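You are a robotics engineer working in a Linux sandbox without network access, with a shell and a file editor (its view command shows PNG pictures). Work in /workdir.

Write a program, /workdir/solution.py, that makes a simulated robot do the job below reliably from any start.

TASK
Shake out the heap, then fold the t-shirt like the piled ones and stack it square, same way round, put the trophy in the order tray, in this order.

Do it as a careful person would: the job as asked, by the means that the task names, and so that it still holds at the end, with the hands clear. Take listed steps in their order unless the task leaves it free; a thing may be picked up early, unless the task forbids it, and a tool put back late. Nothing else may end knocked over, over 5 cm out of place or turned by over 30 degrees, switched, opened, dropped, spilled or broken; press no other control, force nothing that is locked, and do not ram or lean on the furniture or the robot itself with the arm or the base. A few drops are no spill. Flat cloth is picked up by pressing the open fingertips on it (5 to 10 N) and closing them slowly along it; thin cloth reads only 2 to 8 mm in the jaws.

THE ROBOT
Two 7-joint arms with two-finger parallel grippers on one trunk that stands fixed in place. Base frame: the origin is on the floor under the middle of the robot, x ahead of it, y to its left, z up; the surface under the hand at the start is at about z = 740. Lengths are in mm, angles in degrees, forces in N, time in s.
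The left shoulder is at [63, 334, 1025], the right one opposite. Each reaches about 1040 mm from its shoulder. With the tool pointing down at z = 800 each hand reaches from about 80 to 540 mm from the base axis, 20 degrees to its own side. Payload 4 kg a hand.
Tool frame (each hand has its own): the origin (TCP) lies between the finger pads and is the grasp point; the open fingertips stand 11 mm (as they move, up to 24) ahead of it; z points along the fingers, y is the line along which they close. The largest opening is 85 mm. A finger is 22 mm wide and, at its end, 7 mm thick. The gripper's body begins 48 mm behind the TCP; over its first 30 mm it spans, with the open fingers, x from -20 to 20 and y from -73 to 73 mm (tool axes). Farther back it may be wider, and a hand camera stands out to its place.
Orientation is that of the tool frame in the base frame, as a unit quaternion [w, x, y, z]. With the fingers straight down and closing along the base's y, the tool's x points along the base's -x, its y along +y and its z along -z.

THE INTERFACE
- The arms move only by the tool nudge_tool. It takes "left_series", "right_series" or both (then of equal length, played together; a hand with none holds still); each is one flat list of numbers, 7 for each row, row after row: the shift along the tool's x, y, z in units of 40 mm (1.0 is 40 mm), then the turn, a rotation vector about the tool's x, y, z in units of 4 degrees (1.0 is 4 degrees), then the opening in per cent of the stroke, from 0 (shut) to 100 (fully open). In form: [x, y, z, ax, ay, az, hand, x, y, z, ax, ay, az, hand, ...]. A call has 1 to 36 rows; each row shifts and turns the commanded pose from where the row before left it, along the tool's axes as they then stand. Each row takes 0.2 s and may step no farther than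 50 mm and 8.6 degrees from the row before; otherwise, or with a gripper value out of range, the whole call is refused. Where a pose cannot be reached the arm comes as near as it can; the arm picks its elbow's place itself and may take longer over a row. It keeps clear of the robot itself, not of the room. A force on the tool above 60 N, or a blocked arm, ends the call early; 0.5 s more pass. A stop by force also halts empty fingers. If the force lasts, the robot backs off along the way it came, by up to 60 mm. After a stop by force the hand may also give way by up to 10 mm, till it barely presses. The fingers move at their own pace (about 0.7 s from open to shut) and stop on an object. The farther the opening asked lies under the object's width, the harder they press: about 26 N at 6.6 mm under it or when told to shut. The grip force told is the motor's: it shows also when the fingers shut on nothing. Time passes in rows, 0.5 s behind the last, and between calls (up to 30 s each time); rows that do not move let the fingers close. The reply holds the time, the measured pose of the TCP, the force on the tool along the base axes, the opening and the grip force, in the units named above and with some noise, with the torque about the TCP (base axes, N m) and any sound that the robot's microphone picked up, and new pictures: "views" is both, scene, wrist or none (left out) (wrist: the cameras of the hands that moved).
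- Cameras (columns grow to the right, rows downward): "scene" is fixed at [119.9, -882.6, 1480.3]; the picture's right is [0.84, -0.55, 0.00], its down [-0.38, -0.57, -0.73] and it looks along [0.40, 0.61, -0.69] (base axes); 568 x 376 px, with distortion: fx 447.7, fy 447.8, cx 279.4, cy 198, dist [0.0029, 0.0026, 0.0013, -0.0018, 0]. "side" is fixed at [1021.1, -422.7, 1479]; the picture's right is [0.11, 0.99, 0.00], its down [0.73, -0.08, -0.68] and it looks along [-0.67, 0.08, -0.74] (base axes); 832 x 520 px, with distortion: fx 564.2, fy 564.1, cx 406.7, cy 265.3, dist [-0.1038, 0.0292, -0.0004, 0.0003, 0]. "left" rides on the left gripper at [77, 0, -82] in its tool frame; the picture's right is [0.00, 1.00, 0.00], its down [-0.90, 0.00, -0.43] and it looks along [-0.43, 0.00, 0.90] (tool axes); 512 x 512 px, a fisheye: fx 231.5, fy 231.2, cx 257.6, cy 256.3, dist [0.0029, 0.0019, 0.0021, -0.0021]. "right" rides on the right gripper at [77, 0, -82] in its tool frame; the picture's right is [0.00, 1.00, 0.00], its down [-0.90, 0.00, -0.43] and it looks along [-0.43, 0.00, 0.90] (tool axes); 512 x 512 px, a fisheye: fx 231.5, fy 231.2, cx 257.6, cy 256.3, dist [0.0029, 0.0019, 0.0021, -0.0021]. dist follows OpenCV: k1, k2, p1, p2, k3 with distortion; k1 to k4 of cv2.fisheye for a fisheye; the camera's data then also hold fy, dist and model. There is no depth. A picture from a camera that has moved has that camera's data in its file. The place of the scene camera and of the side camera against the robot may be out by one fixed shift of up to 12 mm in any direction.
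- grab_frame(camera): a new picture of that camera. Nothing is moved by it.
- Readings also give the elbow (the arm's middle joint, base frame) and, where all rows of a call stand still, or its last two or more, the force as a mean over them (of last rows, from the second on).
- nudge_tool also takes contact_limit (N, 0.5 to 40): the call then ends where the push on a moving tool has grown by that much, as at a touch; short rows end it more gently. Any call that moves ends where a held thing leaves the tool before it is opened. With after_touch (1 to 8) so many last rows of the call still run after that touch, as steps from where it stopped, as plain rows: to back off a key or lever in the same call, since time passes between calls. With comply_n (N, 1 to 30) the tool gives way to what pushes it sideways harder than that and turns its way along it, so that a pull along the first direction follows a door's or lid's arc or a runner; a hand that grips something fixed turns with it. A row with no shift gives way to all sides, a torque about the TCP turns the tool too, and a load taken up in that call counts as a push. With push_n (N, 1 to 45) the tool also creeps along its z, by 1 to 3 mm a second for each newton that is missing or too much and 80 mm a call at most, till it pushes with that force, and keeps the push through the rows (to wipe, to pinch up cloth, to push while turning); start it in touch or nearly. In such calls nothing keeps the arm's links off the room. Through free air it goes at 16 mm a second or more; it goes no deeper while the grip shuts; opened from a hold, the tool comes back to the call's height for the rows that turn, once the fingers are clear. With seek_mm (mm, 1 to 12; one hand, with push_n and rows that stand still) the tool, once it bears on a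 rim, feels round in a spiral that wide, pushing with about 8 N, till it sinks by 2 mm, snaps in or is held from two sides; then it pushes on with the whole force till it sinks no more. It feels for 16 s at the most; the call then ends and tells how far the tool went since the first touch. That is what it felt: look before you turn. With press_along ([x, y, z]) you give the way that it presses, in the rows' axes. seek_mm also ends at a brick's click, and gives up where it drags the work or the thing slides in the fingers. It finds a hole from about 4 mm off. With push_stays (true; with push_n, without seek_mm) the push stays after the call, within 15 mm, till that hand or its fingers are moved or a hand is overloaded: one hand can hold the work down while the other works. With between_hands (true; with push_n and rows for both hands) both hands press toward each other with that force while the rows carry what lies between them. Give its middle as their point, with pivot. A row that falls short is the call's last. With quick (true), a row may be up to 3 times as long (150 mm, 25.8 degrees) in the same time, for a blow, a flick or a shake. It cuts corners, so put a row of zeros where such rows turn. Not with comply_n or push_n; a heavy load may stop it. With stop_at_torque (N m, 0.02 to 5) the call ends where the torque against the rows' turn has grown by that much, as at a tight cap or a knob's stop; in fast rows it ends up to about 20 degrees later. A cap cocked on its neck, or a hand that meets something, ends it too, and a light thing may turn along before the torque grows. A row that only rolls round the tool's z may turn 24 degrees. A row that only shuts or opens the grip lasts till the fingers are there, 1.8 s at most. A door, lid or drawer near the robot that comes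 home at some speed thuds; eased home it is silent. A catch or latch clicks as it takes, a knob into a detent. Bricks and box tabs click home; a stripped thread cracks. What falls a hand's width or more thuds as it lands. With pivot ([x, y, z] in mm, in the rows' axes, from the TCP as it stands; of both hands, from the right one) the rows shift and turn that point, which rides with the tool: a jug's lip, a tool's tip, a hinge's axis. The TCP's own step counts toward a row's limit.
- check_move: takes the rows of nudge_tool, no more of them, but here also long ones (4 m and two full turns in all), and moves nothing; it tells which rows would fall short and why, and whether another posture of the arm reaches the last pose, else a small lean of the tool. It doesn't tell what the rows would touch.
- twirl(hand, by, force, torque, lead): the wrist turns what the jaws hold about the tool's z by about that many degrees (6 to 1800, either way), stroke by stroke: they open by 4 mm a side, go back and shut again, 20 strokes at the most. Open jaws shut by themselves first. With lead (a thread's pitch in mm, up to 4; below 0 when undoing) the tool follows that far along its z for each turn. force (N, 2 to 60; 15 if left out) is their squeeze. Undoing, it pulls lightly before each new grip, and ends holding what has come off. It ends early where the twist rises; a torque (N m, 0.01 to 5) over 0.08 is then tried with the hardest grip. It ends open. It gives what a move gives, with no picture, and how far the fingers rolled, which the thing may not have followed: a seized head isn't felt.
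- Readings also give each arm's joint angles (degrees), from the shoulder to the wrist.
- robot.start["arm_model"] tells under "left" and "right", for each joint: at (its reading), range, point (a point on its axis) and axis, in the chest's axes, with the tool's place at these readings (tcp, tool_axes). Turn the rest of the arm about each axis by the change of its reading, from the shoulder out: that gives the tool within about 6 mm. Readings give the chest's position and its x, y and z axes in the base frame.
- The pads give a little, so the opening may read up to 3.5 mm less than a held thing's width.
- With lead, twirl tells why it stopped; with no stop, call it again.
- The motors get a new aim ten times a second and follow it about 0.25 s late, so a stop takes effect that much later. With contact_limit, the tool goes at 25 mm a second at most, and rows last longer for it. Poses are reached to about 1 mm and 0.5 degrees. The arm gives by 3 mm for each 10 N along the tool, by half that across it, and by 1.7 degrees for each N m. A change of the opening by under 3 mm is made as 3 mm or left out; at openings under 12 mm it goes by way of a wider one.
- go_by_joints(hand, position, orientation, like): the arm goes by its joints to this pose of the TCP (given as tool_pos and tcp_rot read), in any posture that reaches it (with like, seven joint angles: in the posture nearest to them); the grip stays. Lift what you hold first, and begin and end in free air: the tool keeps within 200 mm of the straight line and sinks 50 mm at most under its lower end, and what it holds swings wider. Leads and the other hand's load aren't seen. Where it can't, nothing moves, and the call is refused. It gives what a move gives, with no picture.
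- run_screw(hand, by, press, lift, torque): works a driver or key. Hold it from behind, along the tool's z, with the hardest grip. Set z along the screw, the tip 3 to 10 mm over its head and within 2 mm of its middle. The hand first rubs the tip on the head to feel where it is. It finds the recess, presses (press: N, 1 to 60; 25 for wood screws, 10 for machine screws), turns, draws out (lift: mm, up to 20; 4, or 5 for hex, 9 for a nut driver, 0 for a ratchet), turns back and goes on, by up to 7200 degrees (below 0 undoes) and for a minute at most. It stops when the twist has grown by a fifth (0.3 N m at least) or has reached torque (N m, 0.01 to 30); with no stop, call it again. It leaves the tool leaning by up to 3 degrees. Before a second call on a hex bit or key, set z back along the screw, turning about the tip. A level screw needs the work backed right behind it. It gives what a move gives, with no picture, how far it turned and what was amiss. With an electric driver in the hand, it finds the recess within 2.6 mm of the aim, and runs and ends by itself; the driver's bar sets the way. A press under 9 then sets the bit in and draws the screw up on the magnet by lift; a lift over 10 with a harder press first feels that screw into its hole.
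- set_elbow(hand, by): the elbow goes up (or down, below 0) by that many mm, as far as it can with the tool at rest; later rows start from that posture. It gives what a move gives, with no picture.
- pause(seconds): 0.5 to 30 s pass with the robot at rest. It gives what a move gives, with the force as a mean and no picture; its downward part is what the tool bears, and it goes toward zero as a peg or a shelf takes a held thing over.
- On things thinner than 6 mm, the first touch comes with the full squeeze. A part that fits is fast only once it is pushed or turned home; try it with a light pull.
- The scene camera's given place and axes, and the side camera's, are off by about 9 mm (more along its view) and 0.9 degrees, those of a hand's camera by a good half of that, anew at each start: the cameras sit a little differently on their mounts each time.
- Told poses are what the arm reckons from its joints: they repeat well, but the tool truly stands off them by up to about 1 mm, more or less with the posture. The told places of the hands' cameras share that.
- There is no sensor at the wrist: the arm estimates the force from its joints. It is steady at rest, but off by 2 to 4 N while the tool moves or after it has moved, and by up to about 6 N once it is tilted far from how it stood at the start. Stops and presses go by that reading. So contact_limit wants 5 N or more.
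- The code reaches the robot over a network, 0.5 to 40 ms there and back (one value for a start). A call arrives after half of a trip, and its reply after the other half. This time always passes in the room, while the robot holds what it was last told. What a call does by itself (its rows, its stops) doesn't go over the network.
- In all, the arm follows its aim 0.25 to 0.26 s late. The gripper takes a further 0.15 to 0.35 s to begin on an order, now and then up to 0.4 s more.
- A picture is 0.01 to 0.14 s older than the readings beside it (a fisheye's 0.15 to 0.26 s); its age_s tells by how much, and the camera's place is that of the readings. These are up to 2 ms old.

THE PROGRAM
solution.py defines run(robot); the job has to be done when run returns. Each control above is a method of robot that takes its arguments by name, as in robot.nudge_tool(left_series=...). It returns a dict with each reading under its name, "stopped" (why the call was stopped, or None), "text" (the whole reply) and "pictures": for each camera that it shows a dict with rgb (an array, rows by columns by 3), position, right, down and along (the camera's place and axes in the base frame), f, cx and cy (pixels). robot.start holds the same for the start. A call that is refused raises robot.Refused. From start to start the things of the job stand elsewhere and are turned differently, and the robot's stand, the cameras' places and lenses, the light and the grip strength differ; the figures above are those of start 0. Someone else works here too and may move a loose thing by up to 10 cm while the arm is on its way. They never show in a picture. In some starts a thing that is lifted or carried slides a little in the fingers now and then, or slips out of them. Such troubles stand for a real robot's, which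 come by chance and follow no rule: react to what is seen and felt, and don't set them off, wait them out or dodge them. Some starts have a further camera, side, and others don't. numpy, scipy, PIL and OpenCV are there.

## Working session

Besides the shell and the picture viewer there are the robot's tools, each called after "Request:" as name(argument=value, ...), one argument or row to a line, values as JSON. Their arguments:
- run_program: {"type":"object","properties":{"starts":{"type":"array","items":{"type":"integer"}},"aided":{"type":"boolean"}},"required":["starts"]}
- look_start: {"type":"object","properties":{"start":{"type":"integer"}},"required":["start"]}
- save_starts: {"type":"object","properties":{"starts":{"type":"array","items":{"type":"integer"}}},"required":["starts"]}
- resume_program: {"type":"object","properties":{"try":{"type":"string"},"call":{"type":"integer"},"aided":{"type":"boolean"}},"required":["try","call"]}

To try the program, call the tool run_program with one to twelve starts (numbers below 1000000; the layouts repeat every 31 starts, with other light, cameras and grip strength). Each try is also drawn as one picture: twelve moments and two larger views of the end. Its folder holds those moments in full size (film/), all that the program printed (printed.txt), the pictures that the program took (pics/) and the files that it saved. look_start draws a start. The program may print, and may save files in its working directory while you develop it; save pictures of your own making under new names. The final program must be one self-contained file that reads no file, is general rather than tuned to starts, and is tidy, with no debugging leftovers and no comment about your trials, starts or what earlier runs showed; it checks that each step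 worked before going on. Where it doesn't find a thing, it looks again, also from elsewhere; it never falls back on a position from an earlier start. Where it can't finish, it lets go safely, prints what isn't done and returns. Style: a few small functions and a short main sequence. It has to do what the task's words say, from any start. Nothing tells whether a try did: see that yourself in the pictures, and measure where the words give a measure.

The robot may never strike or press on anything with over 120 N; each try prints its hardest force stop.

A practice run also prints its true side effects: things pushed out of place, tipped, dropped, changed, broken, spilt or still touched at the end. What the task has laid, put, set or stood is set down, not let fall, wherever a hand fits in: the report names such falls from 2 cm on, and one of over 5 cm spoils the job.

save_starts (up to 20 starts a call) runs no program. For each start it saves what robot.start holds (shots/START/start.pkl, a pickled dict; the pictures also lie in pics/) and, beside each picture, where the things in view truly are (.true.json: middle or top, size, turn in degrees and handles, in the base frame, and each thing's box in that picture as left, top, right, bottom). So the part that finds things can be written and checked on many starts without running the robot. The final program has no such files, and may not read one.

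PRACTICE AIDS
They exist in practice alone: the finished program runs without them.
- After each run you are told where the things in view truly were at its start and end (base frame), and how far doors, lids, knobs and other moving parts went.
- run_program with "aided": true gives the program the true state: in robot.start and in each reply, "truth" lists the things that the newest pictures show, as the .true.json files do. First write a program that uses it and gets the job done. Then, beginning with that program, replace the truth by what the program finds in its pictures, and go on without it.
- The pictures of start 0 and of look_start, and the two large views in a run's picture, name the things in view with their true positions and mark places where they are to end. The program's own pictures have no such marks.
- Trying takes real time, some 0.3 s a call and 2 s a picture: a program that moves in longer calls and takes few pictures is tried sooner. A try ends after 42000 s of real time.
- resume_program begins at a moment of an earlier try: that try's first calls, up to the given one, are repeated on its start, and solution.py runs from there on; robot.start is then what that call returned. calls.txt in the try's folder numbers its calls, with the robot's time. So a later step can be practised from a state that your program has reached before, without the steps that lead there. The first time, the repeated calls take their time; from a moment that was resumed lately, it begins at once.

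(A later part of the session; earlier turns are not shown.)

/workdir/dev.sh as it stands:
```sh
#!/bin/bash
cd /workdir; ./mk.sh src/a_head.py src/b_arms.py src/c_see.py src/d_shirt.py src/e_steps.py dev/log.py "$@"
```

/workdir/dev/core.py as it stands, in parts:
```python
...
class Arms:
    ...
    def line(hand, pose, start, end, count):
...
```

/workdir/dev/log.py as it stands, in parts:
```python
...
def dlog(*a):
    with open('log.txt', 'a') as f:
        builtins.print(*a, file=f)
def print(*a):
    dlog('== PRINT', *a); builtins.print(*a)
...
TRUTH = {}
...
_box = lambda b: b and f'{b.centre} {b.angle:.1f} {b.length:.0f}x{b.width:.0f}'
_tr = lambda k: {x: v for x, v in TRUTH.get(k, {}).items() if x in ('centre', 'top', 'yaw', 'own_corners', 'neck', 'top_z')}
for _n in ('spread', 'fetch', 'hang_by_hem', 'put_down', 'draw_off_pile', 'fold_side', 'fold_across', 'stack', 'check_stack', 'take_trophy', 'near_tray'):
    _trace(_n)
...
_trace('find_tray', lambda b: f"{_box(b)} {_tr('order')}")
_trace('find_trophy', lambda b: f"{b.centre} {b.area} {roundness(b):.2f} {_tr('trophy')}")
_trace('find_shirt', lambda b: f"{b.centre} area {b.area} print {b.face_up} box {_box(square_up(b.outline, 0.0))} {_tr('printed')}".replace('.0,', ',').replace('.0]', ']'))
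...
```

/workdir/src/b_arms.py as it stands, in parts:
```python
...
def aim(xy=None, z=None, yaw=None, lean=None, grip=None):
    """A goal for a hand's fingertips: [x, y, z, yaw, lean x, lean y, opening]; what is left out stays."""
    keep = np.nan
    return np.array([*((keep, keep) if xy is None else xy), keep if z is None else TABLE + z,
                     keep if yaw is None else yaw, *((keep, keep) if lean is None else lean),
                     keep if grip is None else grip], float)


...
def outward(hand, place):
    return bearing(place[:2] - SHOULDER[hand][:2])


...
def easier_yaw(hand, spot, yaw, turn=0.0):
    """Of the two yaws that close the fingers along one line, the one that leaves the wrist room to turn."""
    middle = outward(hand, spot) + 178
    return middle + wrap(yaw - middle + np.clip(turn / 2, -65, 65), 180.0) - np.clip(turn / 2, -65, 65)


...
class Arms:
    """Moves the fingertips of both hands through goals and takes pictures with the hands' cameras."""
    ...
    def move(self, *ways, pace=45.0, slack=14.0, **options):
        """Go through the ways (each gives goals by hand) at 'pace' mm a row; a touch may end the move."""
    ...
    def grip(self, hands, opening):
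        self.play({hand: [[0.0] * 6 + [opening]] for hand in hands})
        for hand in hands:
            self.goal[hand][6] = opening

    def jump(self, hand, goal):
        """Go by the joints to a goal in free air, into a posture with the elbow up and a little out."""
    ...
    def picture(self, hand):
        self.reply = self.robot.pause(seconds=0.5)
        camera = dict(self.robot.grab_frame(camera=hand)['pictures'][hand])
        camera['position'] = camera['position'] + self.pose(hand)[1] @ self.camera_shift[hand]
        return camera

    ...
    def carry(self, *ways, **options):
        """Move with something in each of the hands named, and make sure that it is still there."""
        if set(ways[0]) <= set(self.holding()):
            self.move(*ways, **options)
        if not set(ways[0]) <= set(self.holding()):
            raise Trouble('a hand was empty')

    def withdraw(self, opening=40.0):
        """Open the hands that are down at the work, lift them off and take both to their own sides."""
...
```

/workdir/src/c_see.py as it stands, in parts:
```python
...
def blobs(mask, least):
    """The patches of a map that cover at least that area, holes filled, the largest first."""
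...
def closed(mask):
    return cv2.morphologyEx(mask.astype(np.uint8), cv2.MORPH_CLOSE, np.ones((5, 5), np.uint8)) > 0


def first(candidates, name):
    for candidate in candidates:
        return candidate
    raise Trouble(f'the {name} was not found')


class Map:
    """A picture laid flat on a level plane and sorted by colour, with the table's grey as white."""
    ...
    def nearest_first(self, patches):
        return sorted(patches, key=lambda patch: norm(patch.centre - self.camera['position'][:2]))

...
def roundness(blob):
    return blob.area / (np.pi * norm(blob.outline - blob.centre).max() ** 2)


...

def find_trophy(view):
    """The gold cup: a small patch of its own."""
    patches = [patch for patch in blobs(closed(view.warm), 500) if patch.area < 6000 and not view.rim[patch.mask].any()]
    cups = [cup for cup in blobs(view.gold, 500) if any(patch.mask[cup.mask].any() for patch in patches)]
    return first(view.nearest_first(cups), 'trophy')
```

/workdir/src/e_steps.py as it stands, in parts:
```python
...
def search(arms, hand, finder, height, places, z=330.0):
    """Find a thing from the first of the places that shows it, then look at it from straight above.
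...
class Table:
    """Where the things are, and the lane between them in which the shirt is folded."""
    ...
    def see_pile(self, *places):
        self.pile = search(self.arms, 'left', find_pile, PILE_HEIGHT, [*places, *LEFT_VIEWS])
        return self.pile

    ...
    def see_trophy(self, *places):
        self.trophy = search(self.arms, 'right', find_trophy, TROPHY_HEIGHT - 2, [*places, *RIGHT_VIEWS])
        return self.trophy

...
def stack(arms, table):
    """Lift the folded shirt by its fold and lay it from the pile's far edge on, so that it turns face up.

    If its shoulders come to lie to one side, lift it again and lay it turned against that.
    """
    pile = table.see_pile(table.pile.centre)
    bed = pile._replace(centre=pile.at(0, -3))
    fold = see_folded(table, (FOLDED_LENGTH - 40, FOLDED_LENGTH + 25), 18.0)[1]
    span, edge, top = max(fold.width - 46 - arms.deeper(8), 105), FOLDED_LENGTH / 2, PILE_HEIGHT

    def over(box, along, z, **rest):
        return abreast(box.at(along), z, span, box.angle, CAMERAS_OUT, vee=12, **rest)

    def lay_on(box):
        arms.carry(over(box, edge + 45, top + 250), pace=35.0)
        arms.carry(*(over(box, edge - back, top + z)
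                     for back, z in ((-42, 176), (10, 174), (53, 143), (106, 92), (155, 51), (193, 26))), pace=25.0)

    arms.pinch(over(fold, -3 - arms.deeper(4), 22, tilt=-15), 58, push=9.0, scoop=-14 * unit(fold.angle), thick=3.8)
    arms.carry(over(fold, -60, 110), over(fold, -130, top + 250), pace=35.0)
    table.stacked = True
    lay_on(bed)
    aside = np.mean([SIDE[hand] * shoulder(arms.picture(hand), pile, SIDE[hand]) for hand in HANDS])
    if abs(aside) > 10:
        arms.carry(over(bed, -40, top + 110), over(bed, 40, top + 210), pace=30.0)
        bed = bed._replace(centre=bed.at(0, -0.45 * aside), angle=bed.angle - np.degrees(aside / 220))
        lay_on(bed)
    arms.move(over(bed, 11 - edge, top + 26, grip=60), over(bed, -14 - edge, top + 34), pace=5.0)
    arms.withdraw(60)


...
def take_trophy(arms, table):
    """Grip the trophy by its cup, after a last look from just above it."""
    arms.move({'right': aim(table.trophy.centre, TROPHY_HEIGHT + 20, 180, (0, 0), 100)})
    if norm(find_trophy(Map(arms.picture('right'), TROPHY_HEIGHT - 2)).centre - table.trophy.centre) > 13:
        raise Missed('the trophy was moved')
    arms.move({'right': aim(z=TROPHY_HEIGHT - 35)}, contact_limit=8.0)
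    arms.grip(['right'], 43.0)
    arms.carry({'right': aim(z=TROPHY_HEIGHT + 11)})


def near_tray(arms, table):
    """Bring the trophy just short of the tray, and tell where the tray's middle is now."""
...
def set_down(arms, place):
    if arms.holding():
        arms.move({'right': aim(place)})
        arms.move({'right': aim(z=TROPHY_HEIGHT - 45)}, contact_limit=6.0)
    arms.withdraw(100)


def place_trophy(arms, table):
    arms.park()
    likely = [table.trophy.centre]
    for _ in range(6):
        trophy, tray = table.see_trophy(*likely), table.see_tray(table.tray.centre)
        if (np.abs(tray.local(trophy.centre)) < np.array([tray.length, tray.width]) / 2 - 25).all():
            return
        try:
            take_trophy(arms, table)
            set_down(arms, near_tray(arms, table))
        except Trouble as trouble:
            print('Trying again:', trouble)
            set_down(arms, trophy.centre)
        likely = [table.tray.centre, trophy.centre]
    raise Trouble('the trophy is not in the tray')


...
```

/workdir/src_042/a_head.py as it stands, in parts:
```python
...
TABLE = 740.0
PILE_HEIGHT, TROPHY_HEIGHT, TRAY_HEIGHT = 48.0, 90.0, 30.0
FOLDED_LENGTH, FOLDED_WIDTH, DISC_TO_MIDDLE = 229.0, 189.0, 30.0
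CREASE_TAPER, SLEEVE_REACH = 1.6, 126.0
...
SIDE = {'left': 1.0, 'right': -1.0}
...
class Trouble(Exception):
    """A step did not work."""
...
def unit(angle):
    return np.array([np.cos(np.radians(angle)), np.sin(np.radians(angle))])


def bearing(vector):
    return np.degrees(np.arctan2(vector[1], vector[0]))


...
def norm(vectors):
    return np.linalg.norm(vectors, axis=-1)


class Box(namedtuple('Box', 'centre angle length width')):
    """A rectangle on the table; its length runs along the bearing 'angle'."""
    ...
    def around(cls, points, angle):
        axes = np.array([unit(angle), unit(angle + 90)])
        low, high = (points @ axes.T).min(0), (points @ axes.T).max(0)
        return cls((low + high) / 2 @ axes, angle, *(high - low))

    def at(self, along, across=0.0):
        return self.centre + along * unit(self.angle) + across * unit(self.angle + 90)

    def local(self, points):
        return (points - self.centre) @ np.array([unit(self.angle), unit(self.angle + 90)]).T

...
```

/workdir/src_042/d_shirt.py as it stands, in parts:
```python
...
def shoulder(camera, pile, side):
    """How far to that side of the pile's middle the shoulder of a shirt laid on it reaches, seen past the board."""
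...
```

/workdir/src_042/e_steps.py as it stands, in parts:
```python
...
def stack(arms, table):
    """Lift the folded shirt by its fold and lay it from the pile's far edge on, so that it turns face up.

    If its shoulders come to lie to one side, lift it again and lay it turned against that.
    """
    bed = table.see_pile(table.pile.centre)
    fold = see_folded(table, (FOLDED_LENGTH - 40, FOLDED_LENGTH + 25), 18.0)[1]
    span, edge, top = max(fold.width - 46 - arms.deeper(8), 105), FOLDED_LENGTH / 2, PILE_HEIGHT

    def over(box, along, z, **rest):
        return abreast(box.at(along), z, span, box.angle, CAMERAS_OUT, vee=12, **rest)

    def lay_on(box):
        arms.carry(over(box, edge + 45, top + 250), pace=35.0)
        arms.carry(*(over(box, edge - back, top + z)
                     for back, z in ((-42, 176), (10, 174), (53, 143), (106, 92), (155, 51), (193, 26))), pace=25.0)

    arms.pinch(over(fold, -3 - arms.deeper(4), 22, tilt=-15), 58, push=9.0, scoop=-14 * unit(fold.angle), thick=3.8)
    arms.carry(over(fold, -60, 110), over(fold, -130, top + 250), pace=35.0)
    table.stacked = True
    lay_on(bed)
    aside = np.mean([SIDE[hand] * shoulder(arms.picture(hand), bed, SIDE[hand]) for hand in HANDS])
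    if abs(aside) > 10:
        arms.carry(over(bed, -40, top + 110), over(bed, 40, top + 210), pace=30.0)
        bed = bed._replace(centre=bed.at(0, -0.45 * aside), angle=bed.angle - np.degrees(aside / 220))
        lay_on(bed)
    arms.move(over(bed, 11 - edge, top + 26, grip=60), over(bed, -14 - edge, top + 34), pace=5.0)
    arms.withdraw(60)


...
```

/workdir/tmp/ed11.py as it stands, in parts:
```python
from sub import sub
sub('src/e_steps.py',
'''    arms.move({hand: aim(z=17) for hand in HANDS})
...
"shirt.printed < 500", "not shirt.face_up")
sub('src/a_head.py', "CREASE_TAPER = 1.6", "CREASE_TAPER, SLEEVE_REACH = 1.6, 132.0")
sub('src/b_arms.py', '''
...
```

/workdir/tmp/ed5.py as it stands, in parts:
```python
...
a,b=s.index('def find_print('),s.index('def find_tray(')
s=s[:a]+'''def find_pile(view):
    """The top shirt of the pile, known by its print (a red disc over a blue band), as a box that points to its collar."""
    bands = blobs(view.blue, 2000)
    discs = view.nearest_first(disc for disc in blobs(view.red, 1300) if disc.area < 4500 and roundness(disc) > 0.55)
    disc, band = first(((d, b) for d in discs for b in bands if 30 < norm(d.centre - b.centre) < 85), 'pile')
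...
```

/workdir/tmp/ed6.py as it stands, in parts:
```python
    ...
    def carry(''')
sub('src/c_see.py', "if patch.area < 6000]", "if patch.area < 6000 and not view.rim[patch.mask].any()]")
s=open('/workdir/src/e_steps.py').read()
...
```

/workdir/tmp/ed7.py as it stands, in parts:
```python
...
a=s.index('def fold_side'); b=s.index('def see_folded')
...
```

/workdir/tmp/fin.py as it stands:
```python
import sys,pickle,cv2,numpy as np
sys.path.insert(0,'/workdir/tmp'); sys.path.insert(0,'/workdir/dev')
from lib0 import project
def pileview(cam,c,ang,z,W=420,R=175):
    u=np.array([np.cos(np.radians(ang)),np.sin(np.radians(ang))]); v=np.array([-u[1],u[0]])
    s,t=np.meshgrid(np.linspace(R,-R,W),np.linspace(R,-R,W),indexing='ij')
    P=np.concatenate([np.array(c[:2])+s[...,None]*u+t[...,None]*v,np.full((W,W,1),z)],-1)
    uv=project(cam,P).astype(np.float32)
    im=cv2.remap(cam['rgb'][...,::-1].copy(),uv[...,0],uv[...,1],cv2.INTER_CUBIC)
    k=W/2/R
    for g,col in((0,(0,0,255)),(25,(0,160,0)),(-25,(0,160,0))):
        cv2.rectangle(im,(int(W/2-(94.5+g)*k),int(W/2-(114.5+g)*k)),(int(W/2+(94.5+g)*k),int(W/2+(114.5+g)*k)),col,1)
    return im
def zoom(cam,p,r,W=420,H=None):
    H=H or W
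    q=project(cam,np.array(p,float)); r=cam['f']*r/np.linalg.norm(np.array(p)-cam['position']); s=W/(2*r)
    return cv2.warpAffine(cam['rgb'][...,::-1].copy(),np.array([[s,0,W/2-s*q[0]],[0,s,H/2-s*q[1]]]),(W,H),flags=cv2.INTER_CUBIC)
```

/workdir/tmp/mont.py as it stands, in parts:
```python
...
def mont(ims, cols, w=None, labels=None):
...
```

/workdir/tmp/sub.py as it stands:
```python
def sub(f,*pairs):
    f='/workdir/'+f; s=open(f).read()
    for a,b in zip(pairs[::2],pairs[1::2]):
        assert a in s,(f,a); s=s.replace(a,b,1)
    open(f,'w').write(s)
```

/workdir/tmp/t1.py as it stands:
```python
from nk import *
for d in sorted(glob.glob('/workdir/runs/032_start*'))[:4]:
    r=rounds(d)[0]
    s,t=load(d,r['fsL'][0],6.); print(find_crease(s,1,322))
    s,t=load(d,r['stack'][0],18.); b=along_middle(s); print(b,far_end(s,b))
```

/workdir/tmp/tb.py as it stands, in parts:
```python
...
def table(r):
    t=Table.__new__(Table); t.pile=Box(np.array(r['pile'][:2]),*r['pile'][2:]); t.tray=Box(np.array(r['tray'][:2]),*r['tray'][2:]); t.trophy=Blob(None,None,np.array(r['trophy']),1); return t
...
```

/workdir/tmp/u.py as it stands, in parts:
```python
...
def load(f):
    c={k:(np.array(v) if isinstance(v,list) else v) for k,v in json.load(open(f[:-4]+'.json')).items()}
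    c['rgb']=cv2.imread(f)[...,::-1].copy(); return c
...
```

View /workdir/tmp/b.jpg

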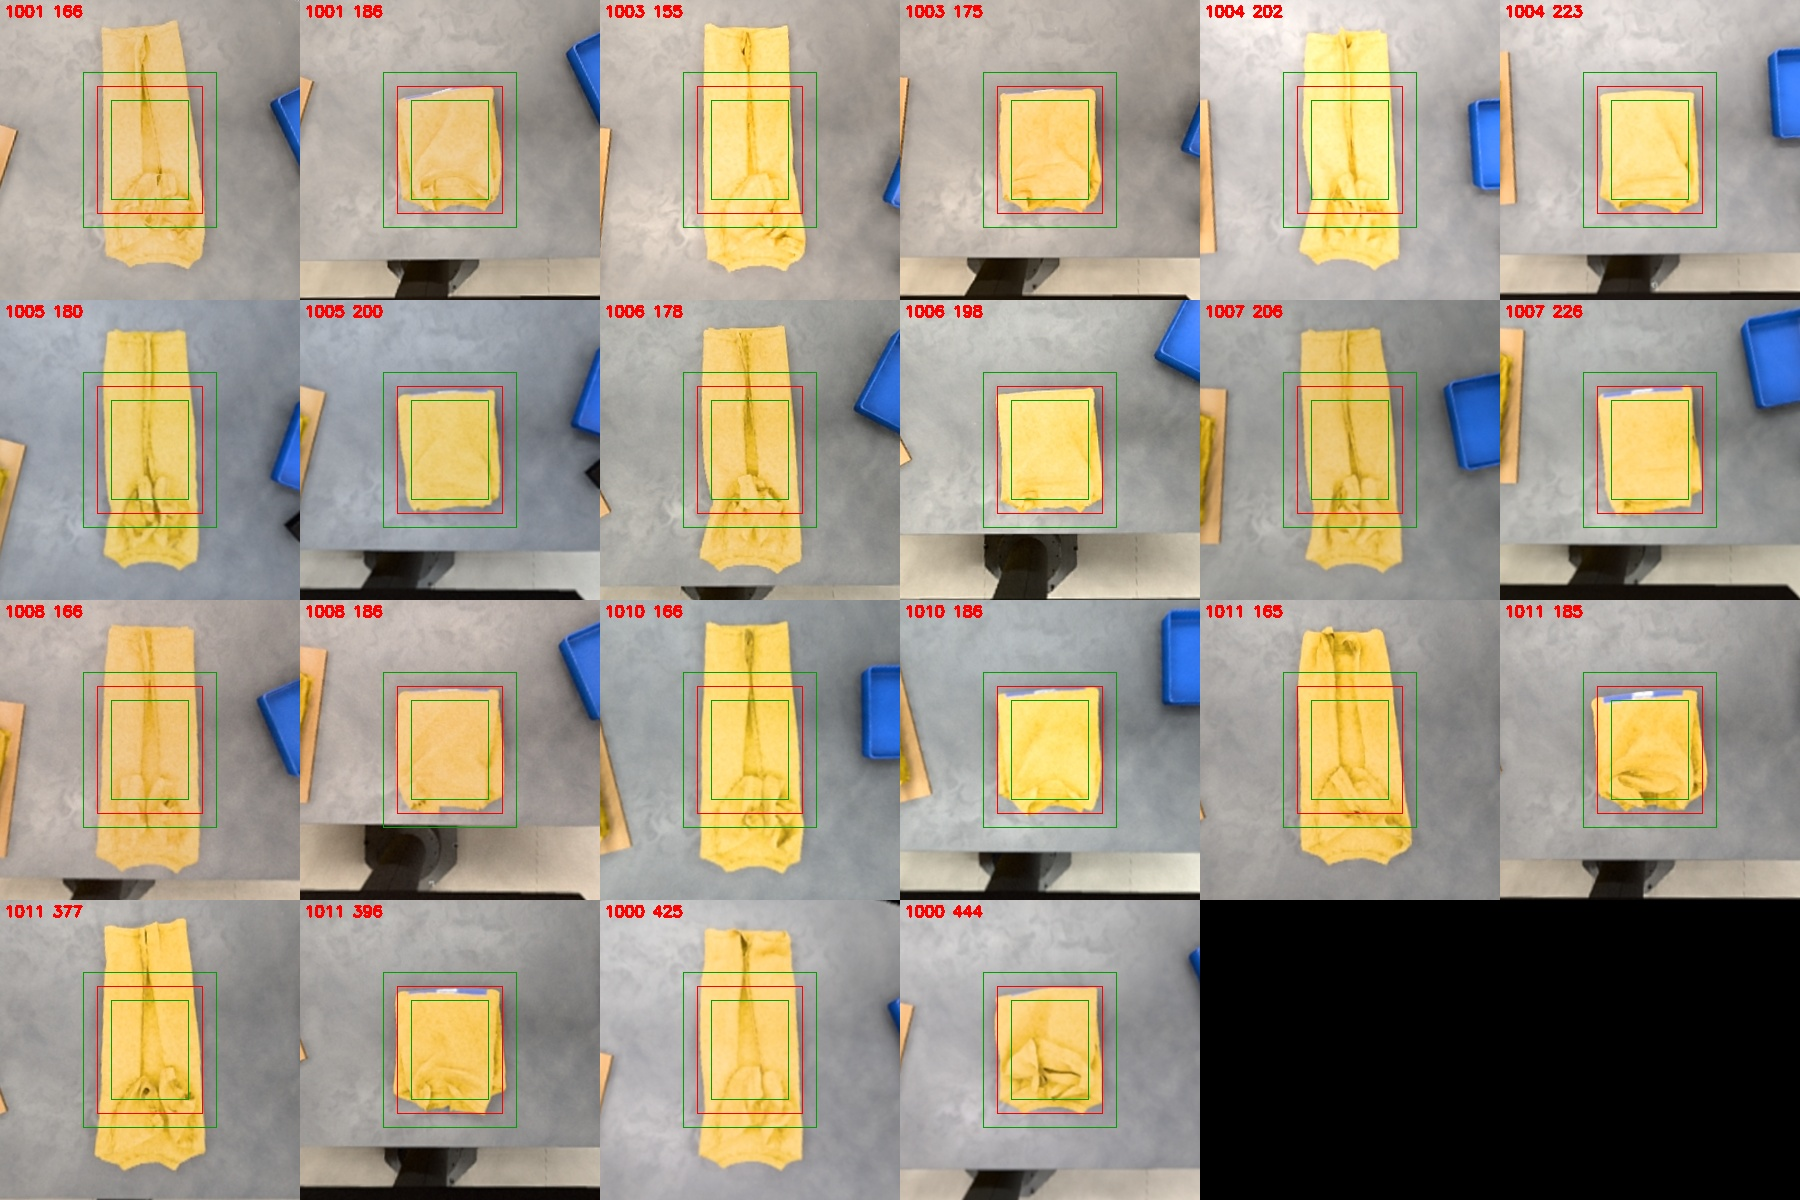

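View /workdir/tmp/a.jpg

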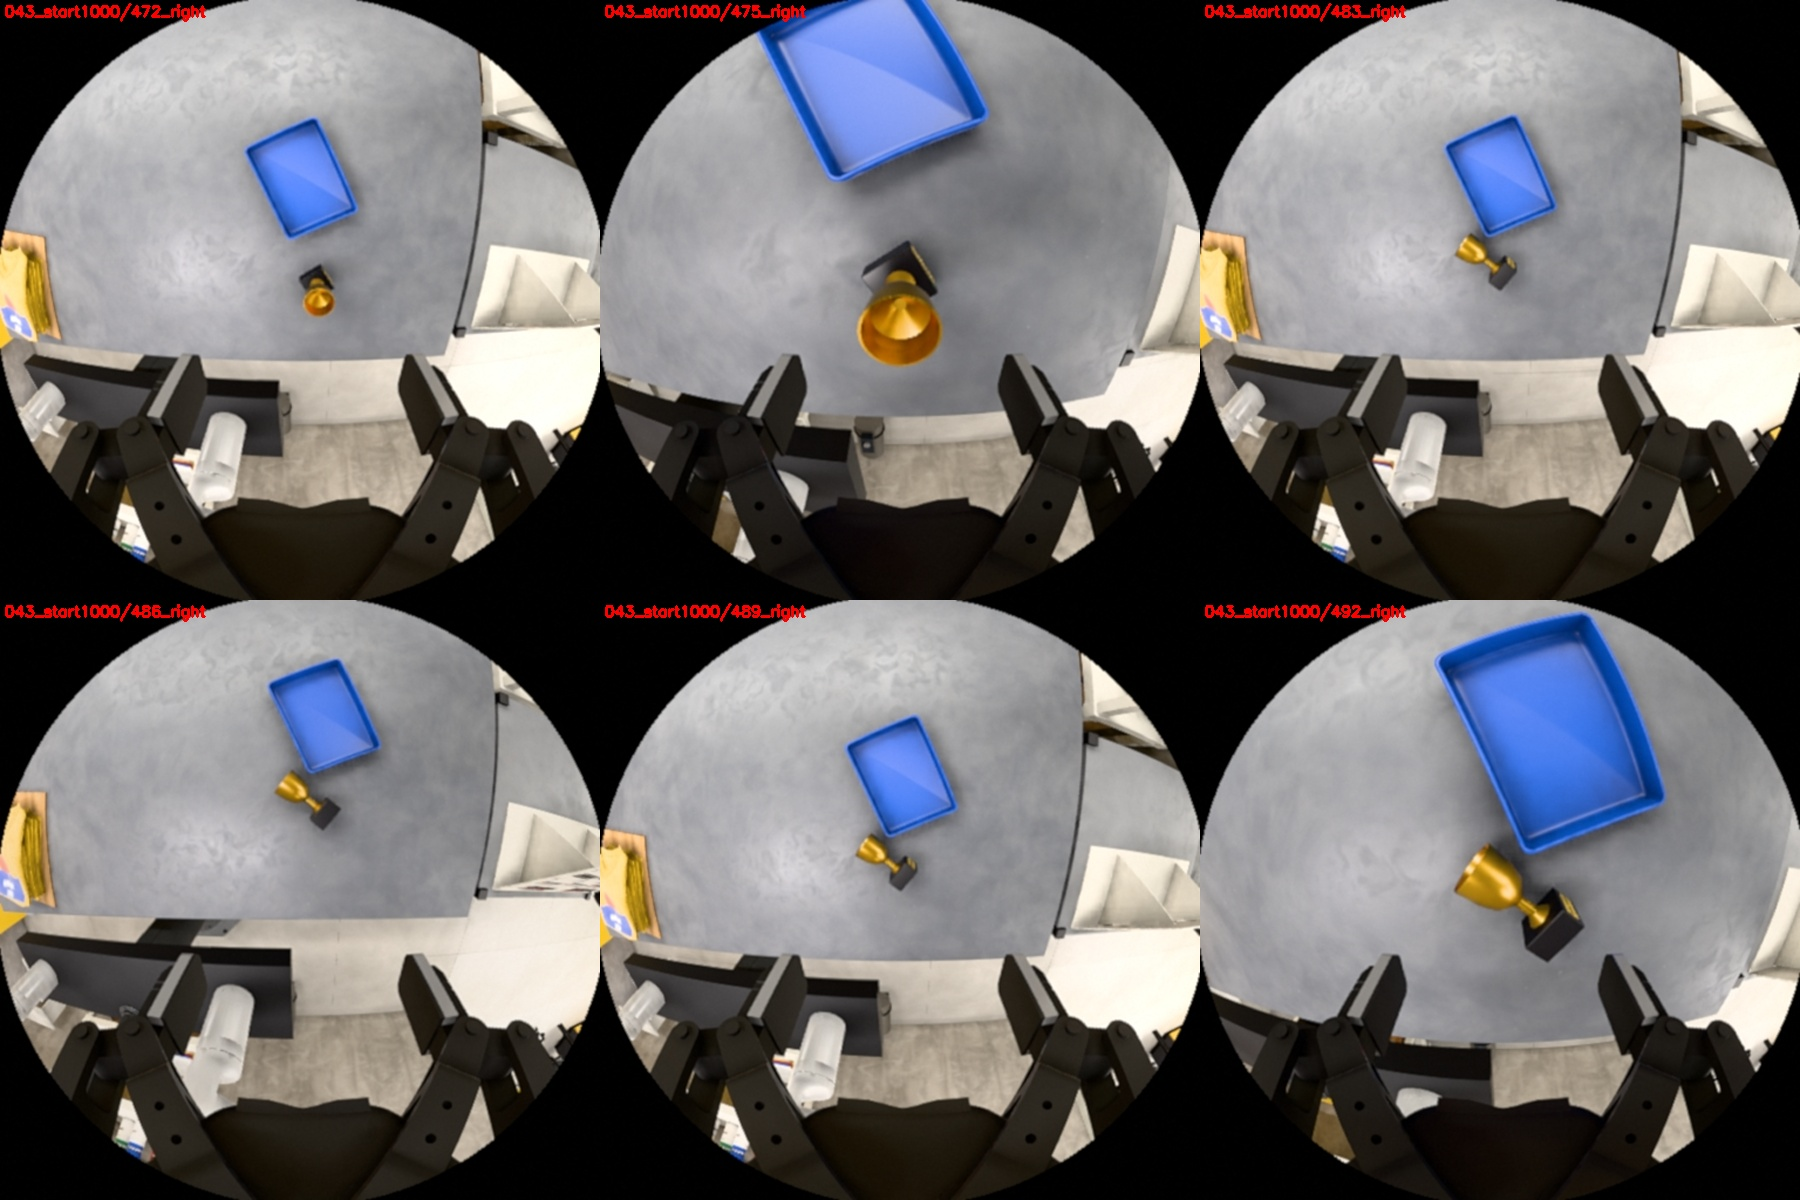

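```bash
cd /workdir; cat > tmp/t.py <<'E'
import sys
sys.path.insert(0,'/workdir/tmp')
from u import *
ims=[]
for n in (483,489,492):
    c=load(f'/workdir/runs/043_start1000/pics/{n}_right.png'); im=pileview(c,(484,-493),52,762,600,75)
    for k in range(0,601,40): cv2.line(im,(k,0),(k,12),(0,0,255)); cv2.line(im,(0,k),(12,k),(0,0,255))
    ims.append(im)
    for h in (88,22):
        v=Map(c,h); print(n,h,[(b.centre,b.area,round(roundness(b),2)) for b in blobs(v.gold,100)],[(b.centre,b.area) for b in blobs(closed(v.warm),100) if b.area<6000])
cv2.imwrite('/workdir/tmp/a.jpg',mont(ims,3))
E
python3 tmp/t.py; grep -h trophy shots/0/*.true.json shots/0/pics/*.true.json 2>/dev/null | head -c 1200; cat dev/b2.py; cat dev/res.py; cat dev/t1.py; grep -h -A12 "== take_trophy" runs/042_start118/log.txt | cut -c1-260
```

```text
483 88 [(array([456.,  51.]), np.float64(16900.0), np.float64(0.41)), (array([ 513., -484.]), np.float64(1104.0), np.float64(0.27)), (array([569.,  84.]), np.float64(212.0), np.float64(0.54))] [(array([ 511., -489.]), np.float64(1752.0)), (array([329., 283.]), np.float64(380.0))]
483 22 [(array([427., 159.]), np.float64(24080.0), np.float64(0.41)), (array([ 494., -477.]), np.float64(1672.0), np.float64(0.29)), (array([561., 197.]), np.float64(304.0), np.float64(0.5))] [(array([ 493., -478.]), np.float64(2236.0)), (array([276., 436.]), np.float64(576.0)), (array([ 478., -531.]), np.float64(192.0))]
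489 88 [(array([457.,  50.]), np.float64(16968.0), np.float64(0.43)), (array([ 513., -484.]), np.float64(1100.0), np.float64(0.27)), (array([570.,  84.]), np.float64(212.0), np.float64(0.5))] [(array([ 513., -485.]), np.float64(1552.0)), (array([330., 284.]), np.float64(424.0))]
489 22 [(array([428., 158.]), np.float64(24144.0), np.float64(0.43)), (array([ 495., -477.]), np.float64(1652.0), np.float64(0.29)), (array([562., 199.]), np.float64(328.0), np.float64(0.49))] [(array([ 494., -478.]), np.float64(2208.0)), (array([277., 437.]), np.float64(620.0)), (array([ 479., -531.]), np.float64(188.0))]
492 88 [(array([ 520., -474.]), np.float64(500.0), np.float64(0.27))] [(array([ 519., -483.]), np.float64(1168.0))]
492 22 [(array([ 491., -479.]), np.float64(1944.0), np.float64(0.28))] [(array([ 492., -479.]), np.float64(2412.0)), (array([ 285., -346.]), np.float64(312.0)), (array([ 477., -534.]), np.float64(176.0))]
{"time_s": 0.0, "things": [{"name": "printed yellow t-shirt", "centre": [513.0, -181.0, 772.0], "corners": [[442.0, -81.0, 744.0], [412.0, -130.0, 744.0], [561.0, -298.0, 748.0], [611.0, -225.0, 742.0]], "top_z": 851.0, "own_corners": [[434.0, -185.0, 741.0], [506.0, -176.0, 741.0], [562.0, -279.0, 741.0], [458.0, -104.0, 741.0]], "lies_open": 0.21, "neck": [597.0, -203.0, 745.0], "box": [129, 224, 230, 334]}, {"name": "trophy", "centre": [333.0, -581.0, 785.0], "size": [44.0, 44.0, 90.0], "yaw": -84.0, "tilt": 0, "foot_top_z": [740.0, 830.0], "box": [-5, 189, 33, 225]}, {"name": "order tray", "top": [598.0, -602.0, 744.0], "size": [108.0, 148.0], "yaw": -64.0}, {"name": "folded yellow t-shirt", "centre": [479.0, 208.0, 777.0], "size": [189.0, 229.0, 21.0], "yaw": -61.0, "tilt": 0, "foot_top_z": [767.0, 788.0], "box": [330, 192, 431, 323]}, {"name": "folded yellow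 t-shirt", "centre": [491.0, 202.0, 756.0], "size": [189.0, 229.0, 21.0], "yaw": -64.0, "tilt": 0, "foot_top_z": [744.0, 768.0], "box": [328, 200, 397, 293]}, {"name": "shirt board", "centre": [486.0, 208.0, 743.0], "size": [220.0, 280.0, 6.0], "yaw": -62.0, "tilt": 0, "foot_top_z": [740.0, 746.0], "box": [303, 164, 428, 3MOST_SHAKES, MOST_ROUNDS = 10, 2
_trace('beyond', lambda v: f'{v:.0f}')
_trace('shoulder', lambda v: f'{v:.0f}')
_trace('stroke_in')


# ======== resume helpers
_q = [0]
def snap(arms, tag, cams=('side', 'scene')):
    pics, truth = {}, []
    for c in cams:
        try: r = arms.robot.grab_frame(camera=c)
        except Exception: continue
        pics[c] = dict(r['pictures'][c]); truth = r.get('truth') or truth
    _q[0] += 1
    pickle.dump({'pics': pics, 'truth': truth, 'tag': tag}, open(f'q{_q[0]:02d}.pkl', 'wb'))
    dlog(f'<q{_q[0]:02d} {tag}>', *[str({k: v for k, v in t.items() if k in ('own_corners', 'neck', 'top_z')}).replace('.0', '') for t in truth if t['name'].startswith('printed')])
def known(robot, pile, tray, trophy, shifts):
    arms = Arms(robot)
    for h in HANDS:
        arms.camera_shift[h] = np.array(shifts[h], float)
        if arms.width(h) < 80: arms.goal[h][6] = 0.0 if arms.width(h) < 10 else arms.width(h) / 0.85
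    table = Table.__new__(Table); table.arms = arms
    table.pile = Box(np.array(pile[:2], float), *pile[2:]); table.tray = Box(np.array(tray[:2], float), *tray[2:])
    table.trophy = Blob(None, None, np.array(trophy, float), 1400)
    table.collar_x = 330.0
    table.choose_lane()
    return arms, table
S85 = dict(pile=(482, 242, 15.1, 225, 190), tray=(545, -358, 15.4, 160, 120), trophy=(390, -393), shifts={'left': (-3, -1, 0), 'right': (-12, -2, 0)})
STAGE = [False]
_carry = Arms.carry
def _staged_carry(self, *ways, **o):
    if not STAGE[0]: return _carry(self, *ways, **o)
    name = traceback.extract_stack()[-2].name
    step = STAGE[0]
    for k in range(0, len(ways), step):
        _carry(self, *ways[k:k + step], **o)
        snap(self, f'{name} {k + step}', ('scene', 'side'))
Arms.carry = _staged_carry
def profile(arms, hand, xy, tag):
    """a low look from the side"""
    s = SIDE[hand]
    arms.park()
    arms.jump(hand, aim(np.array(xy) + [0, s * 140], 110, 180 - 90 * s, (0, -s * 35)))
    arms.reply = arms.robot.pause(seconds=0.5)
    snap(arms, tag, ('side', 'scene', hand))
    arms.move({hand: aim(z=250)})
def run(robot):
    arms, table = resumed(robot)
    persist(2, Missed, fold_across, arms, table)
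    table.see_shirt(18.0)
== take_trophy
[take_trophy 6r] t=452.0 real=3136  | l [400,470,330] F[0,0,-1] w85.1 J[-68,15,-58,88,13,84,9] | r [356,-533,110] F[-1,0,0] w85.1 J[-65,27,-41,116,24,45,10]
<p37 right t=453.0 real=3137>
    find_trophy [ 357. -533.] 1600.0 0.58 {'centre': [356.0, -535.0, 785.0], 'yaw': -177.0}
[take_trophy 2r] t=455.9 real=3140  | l [400,470,330] F[0,0,-1] w85.1 J[-68,15,-58,88,13,84,9] | r [355,-534,55] F[0,0,0] w85.1 J[-60,33,-34,120,31,36,4]
[grip 1r] t=457.7 real=3142  | l [400,470,330] F[0,0,-1] w85.1 J[-68,15,-58,88,13,84,9] | r [355,-535,54] F[0,0,1] w44.0 J[-59,33,-34,120,31,35,4]
[take_trophy 2r] t=459.4 real=3144  | l [400,470,330] F[1,0,0] w85.1 J[-68,15,-58,88,13,84,9] | r [355,-535,101] F[-1,0,-1] w44.0 J[-64,28,-39,117,25,43,10]
== near_tray
[near_tray 4r] t=461.4 real=3147  | l [400,470,330] F[-1,1,0] w85.1 J[-68,15,-58,88,13,84,9] | r [495,-481,102] F[0,0,-2] w44.0 J[-43,38,-37,98,28,53,-5]
<p38 right t=462.5 real=3149>
    find_tray [ 573. -480.] 90.0 116x158 {'centre': [576.0, -482.0, 755.0], 'yaw': -90.0}
[set_down 2r] t=463.5 real=3151  | l [400,470,330] F[0,1,0] w85.1 J[-68,15,-58,88,13,84,9] | r [573,-480,100] F[1,0,-1] w44.0 J[-35,46,-34,82,27,61,-4]
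[set_down 2r] t=466.2 real=3154 stopped in row 2 (right hand): the force on the tool changed by as much as was asked; the commanded pose now lies on the row's line, as far along as the tool got | l [400,470,330] F[0,2,0] w85.1 J[-68,15,-58,88,13,84,9] | r [573
```

View /workdir/tmp/a.jpg

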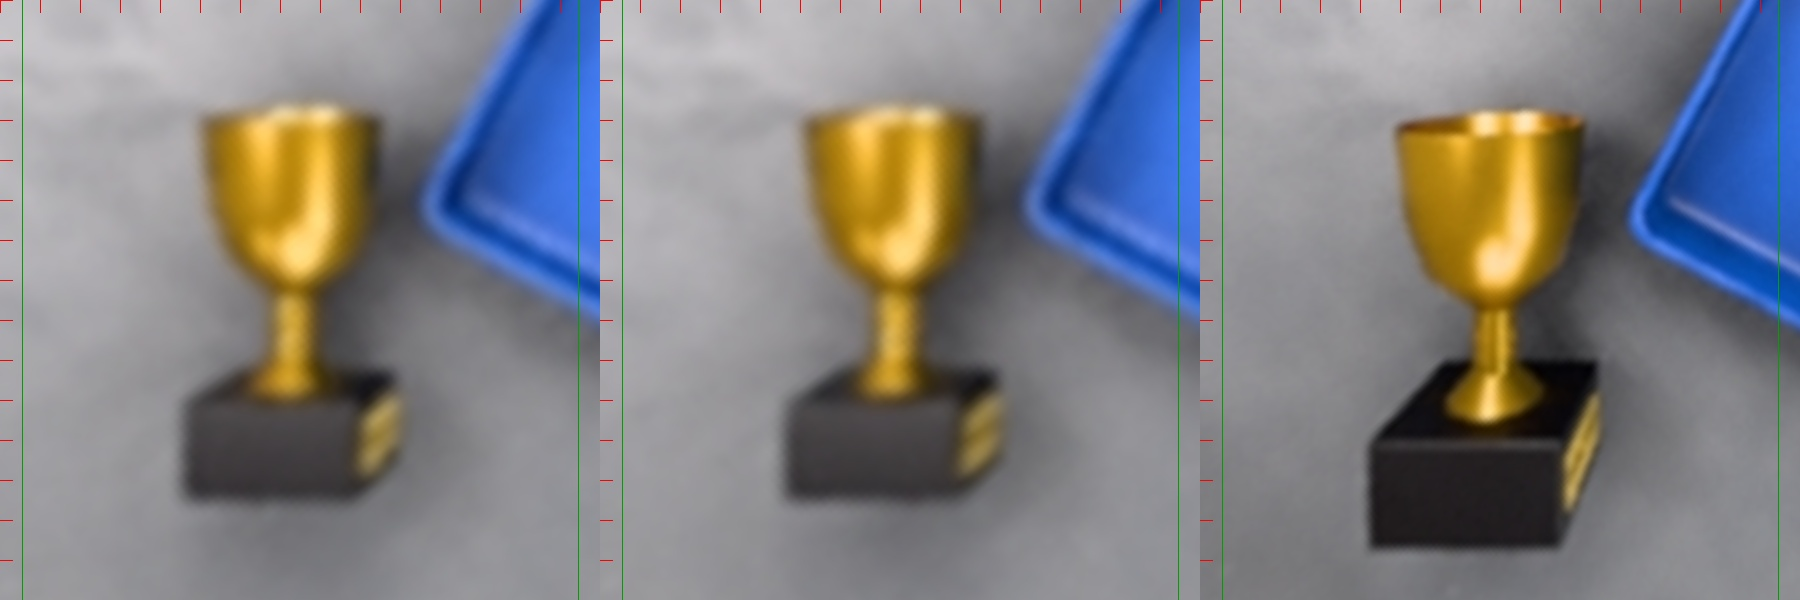

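```bash
cd /workdir/tmp && python3 - <<'E'
from sub import sub
sub('src/e_steps.py',
"""    pile = table.see_pile(table.pile.centre)
    bed = pile._replace(centre=pile.at(0, -3))
""","""    bed = table.see_pile(table.pile.centre)
""",
"shoulder(arms.picture(hand), pile, SIDE[hand])","shoulder(arms.picture(hand), bed, SIDE[hand])",
"""    arms.grip(['right'], 43.0)
    arms.carry({'right': aim(z=TROPHY_HEIGHT + 11)})""","""    arms.grip(['right'], CUP_GRIP)
    arms.carry({'right': aim(z=TROPHY_HEIGHT + 11)})""",
"""        arms.move({'right': aim(z=TROPHY_HEIGHT - 45)}, contact_limit=6.0)
    arms.withdraw(100)
""","""        arms.move({'right': aim(z=6)}, contact_limit=6.0)
    arms.withdraw(max(50, arms.goal['right'][6] + 40))


def see_fallen(arms, place):
    mouth = search(arms, 'right', find_trophy, CUP_RADIUS, [place], z=240.0).fallen
    if not mouth:
        raise Trouble('the trophy does not lie on its side')
    return mouth


def take_fallen(arms, spot, grip):
    arms.jump('right', np.array([*spot[:2], TABLE + 180, *spot[3:]]))
    arms.move({'right': aim(z=90, grip=spot[6])})
    arms.move({'right': spot}, contact_limit=8.0)
    arms.grip(['right'], grip)


def stand_up(arms, table):
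    \"\"\"Take the fallen trophy by its stem into the lane; there tip it up by its cup, over the edge of its foot.\"\"\"
    mouth, place = see_fallen(arms, table.trophy.centre), table.lane - [90, 0]
    take_fallen(arms, aim(mouth.at(-52), 10, easier_yaw('right', mouth.centre, mouth.angle), (0, 0), 46), 0)
    arms.carry({'right': aim(z=65)}, {'right': aim(place, yaw=outward('right', place) + 90)}, pace=25.0)
    set_down(arms, place)
    mouth = see_fallen(arms, place)
    arc = [aim(mouth.at(78 * unit(t)[0] - TROPHY_HEIGHT), 80 * unit(t)[1], mouth.angle + 180, (t - 33) * unit(mouth.angle))
           for t in np.linspace(8, 98, 10)]
    take_fallen(arms, np.append(arc[0][:6], 90), CUP_GRIP)
    arms.carry(*({'right': goal} for goal in arc[1:]), pace=8.0)
    arms.withdraw(100)
""",
"""    for _ in range(6):
        trophy, tray""","""    for _ in range(9):
        trophy, tray""",
"""        if (np.abs(tray.local(trophy.centre)) < np.array([tray.length, tray.width]) / 2 - 25).all():
            return
        try:
            take_trophy(arms, table)
            set_down(arms, near_tray(arms, table))
""","""        try:
            if trophy.fallen:
                stand_up(arms, table)
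            elif (np.abs(tray.local(trophy.centre)) > np.array([tray.length, tray.width]) / 2 - 25).any():
                take_trophy(arms, table)
                set_down(arms, near_tray(arms, table))
            else:
                return
""")
sub('src/e_steps.py',"arms.withdraw(max(50, arms.goal['right'][6] + 40))","arms.withdraw(100)")
sub('src/a_head.py',"""FOLDED_LENGTH, FOLDED_WIDTH, DISC""","""CUP_RADIUS, CUP_GRIP = 22.0, 43.0
FOLDED_LENGTH, FOLDED_WIDTH, DISC""")
sub('src/c_see.py',
'''def find_trophy(view):
    """The gold cup: a small patch of its own."""
''','''Trophy = namedtuple('Trophy', 'centre fallen')


def find_trophy(view):
    """The gold cup, a small patch of its own. If its stem shows beside it, 'fallen' is its mouth, pointing outward."""
''',
"""    return first(view.nearest_first(cups), 'trophy')
""","""    centre = first(view.nearest_first(cups), 'trophy').centre
    points = view.xy[view.warm & (norm(view.xy - centre) < 55)]
    axis = np.linalg.eigh(np.cov(points.T))[1][:, 1]
    box = Box.around(points, bearing(axis * np.mean(((points.mean(0) - points) @ axis) ** 3)))
    return Trophy(centre, Box(box.at(box.length / 2), box.angle, 0.0, 0.0) if box.length > 1.28 * box.width else None)
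""")
E
cd /workdir; cat > tmp/t.py <<'E'
import sys,pickle
sys.path.insert(0,'/workdir/tmp')
from u import *
def ratio(v):
    c=find_trophy(v).centre
    points = v.xy[v.warm & (norm(v.xy - c) < 55)]
    axis = np.linalg.eigh(np.cov(points.T))[1][:, 1]
    b=Box.around(points,bearing(axis)); return c,b.length/b.width
for n in (483,486,489,492):
    c=load(f'/workdir/runs/043_start1000/pics/{n}_right.png')
    for h in (88,22):
        try: print(n,h,find_trophy(Map(c,h)),ratio(Map(c,h))[1])
        except Trouble as e: print(e)
from multiprocessing import Pool
def one(d):
    out=[]; late=False
    try: L=open(d+'/log.txt').read().split('\n')
    except: return out
    for l in L:
        if l.startswith('<p'): pic=l[1:].split()[0]
        if l.startswith('== check_stack'): late=True
        if l.startswith('    find_trophy') and late:
            cam=pickle.load(open(f'{d}/{pic}.pkl','rb'))['pics']['right']
            if cam['position'][2]<1100: continue
            c,r=ratio(Map(cam,88.))
            if norm(c-cam['position'][:2])<55: out.append((round(r,2),d[-12:],pic,int(norm(c-cam['position'][:2]))))
    return out
R=sorted(sum(Pool(4).map(one,glob.glob('/workdir/runs/03[3-8]_*')+glob.glob('/workdir/runs/042_*')),[]))
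print(len(R),R[-8:])
E
python3 tmp/t.py
```

```text
483 88 Trophy(centre=array([ 513., -484.]), fallen=Box(centre=array([ 526., -463.]), angle=np.float64(61.000172780515996), length=0.0, width=0.0)) 2.132584365208608
483 22 Trophy(centre=array([ 494., -477.]), fallen=Box(centre=array([ 510., -453.]), angle=np.float64(57.103729606322965), length=0.0, width=0.0)) 1.9216542141014439
486 88 Trophy(centre=array([ 503., -475.]), fallen=Box(centre=array([ 514., -459.]), angle=np.float64(53.70003171257983), length=0.0, width=0.0)) 1.761460074919102
486 22 Trophy(centre=array([ 497., -478.]), fallen=Box(centre=array([ 514., -454.]), angle=np.float64(52.988490187996454), length=0.0, width=0.0)) 1.7543430987467956
489 88 Trophy(centre=array([ 513., -484.]), fallen=Box(centre=array([ 527., -463.]), angle=np.float64(62.16526236716254), length=0.0, width=0.0)) 2.1736449869015217
489 22 Trophy(centre=array([ 495., -477.]), fallen=Box(centre=array([ 511., -453.]), angle=np.float64(57.7449526992818), length=0.0, width=0.0)) 1.91100031869249
the trophy was not found
492 22 Trophy(centre=array([ 491., -479.]), fallen=Box(centre=array([ 511., -454.]), angle=np.float64(55.89378323134402), length=0.0, width=0.0)) 1.7844291755383475
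78 [(np.float64(1.05), '/033_start60', 'p36', 2), (np.float64(1.05), '/033_start78', 'p37', 7), (np.float64(1.05), '038_start103', 'p41', 2), (np.float64(1.05), '038_start104', 'p39', 4), (np.float64(1.05), '038_start112', 'p38', 5), (np.float64(1.05), '038_start116', 'p37', 11), (np.float64(1.06), '038_start113', 'p41', 5), (np.float64(1.07), '042_start127', 'p40', 8)]
```

```bash
cd /workdir; sed -i 's/box.length > 1.28 \* box.width/box.length > 1.35 * box.width/' src/c_see.py
python3 - <<'E'
s=open('dev/log.py').read()
s=s.replace("""f"{b.centre} {b.area} {roundness(b):.2f} {_tr('trophy')}")""","""f"{b.centre} {_box(b.fallen)} {_tr('trophy')}")""").replace("'take_trophy', 'near_tray')","'take_trophy', 'near_tray', 'stand_up')").replace("'neck', 'top_z')}","'neck', 'top_z', 'tilt')}")
open('dev/log.py','w').write(s)
E
cat > dev/t2.py <<'E'
def run(robot):
    arms = Arms(robot)
    table = Table(arms)
    rng = np.random.default_rng(int(robot.start['pictures']['scene']['rgb'].sum()) % 100000)
    for k in range(3):
        table.see_trophy(table.trophy.centre); take_trophy(arms, table)
        way = rng.uniform(-180, 180); off = rng.uniform(90, 220)
        spot = table.tray.centre + (125, 15, 75)[k] * unit(off)
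        dlog('== TOPPLE', k, spot, round(way))
        arms.carry({'right': aim(spot, 110)})
        arms.carry({'right': aim(spot, 100, lean=28 * unit(way))})
        arms.move({'right': aim(spot - 30 * unit(way), grip=100)}, {'right': aim(spot - 90 * unit(way))}, pace=30., slack=80.)
        arms.move({'right': aim(z=200)}, slack=80.)
        try: place_trophy(arms, table); print(k, 'ok', TRUTH['trophy'], TRUTH['order'])
        except Trouble as t: print(k, 'FAILED', t, TRUTH['trophy']); return
E
./dev.sh dev/t2.py; python3 - <<'E'
import json,glob
for s in range(31):
    for f in glob.glob(f'/workdir/shots/{s}/pics/*.true.json'):
        t=[t for t in json.load(open(f))['things'] if t['name'].startswith('printed')]
        if t:
            if t[0]['centre'][1]>100: print(s,t[0]['centre'])
            break
E
```

```text
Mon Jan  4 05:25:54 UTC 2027
1 [679.0, 358.0, 772.0]
12 [724.0, 499.0, 772.0]
15 [738.0, 430.0, 772.0]
30 [568.0, 416.0, 772.0]
```

```bash
cd /workdir; python3 - <<'E'
s=open('dev/t2.py').read()
a=s.index("        arms.carry({'right': aim(spot, 100"); b=s.index("        try: place")
s=s[:a]+"""        arms.carry({'right': aim(spot, (75, 80, 100)[k], easier_yaw('right', spot, way), lean=42 * unit(way))}, slack=80., contact_limit=10.)
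        arms.grip(['right'], 100)
        arms.move({'right': aim(spot - 40 * unit(way), 150)}, {'right': aim(z=200)}, slack=80.)
"""+s[b:]
s=s.replace("(125, 15, 75)[k] * unit(off)","(135, 0, 75)[k] * unit(off) + (0, -20, 0)[k] * unit(way)")
open('dev/t2.py','w').write(s)
E
./dev.sh dev/t2.py
```

```text
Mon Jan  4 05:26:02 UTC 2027
```

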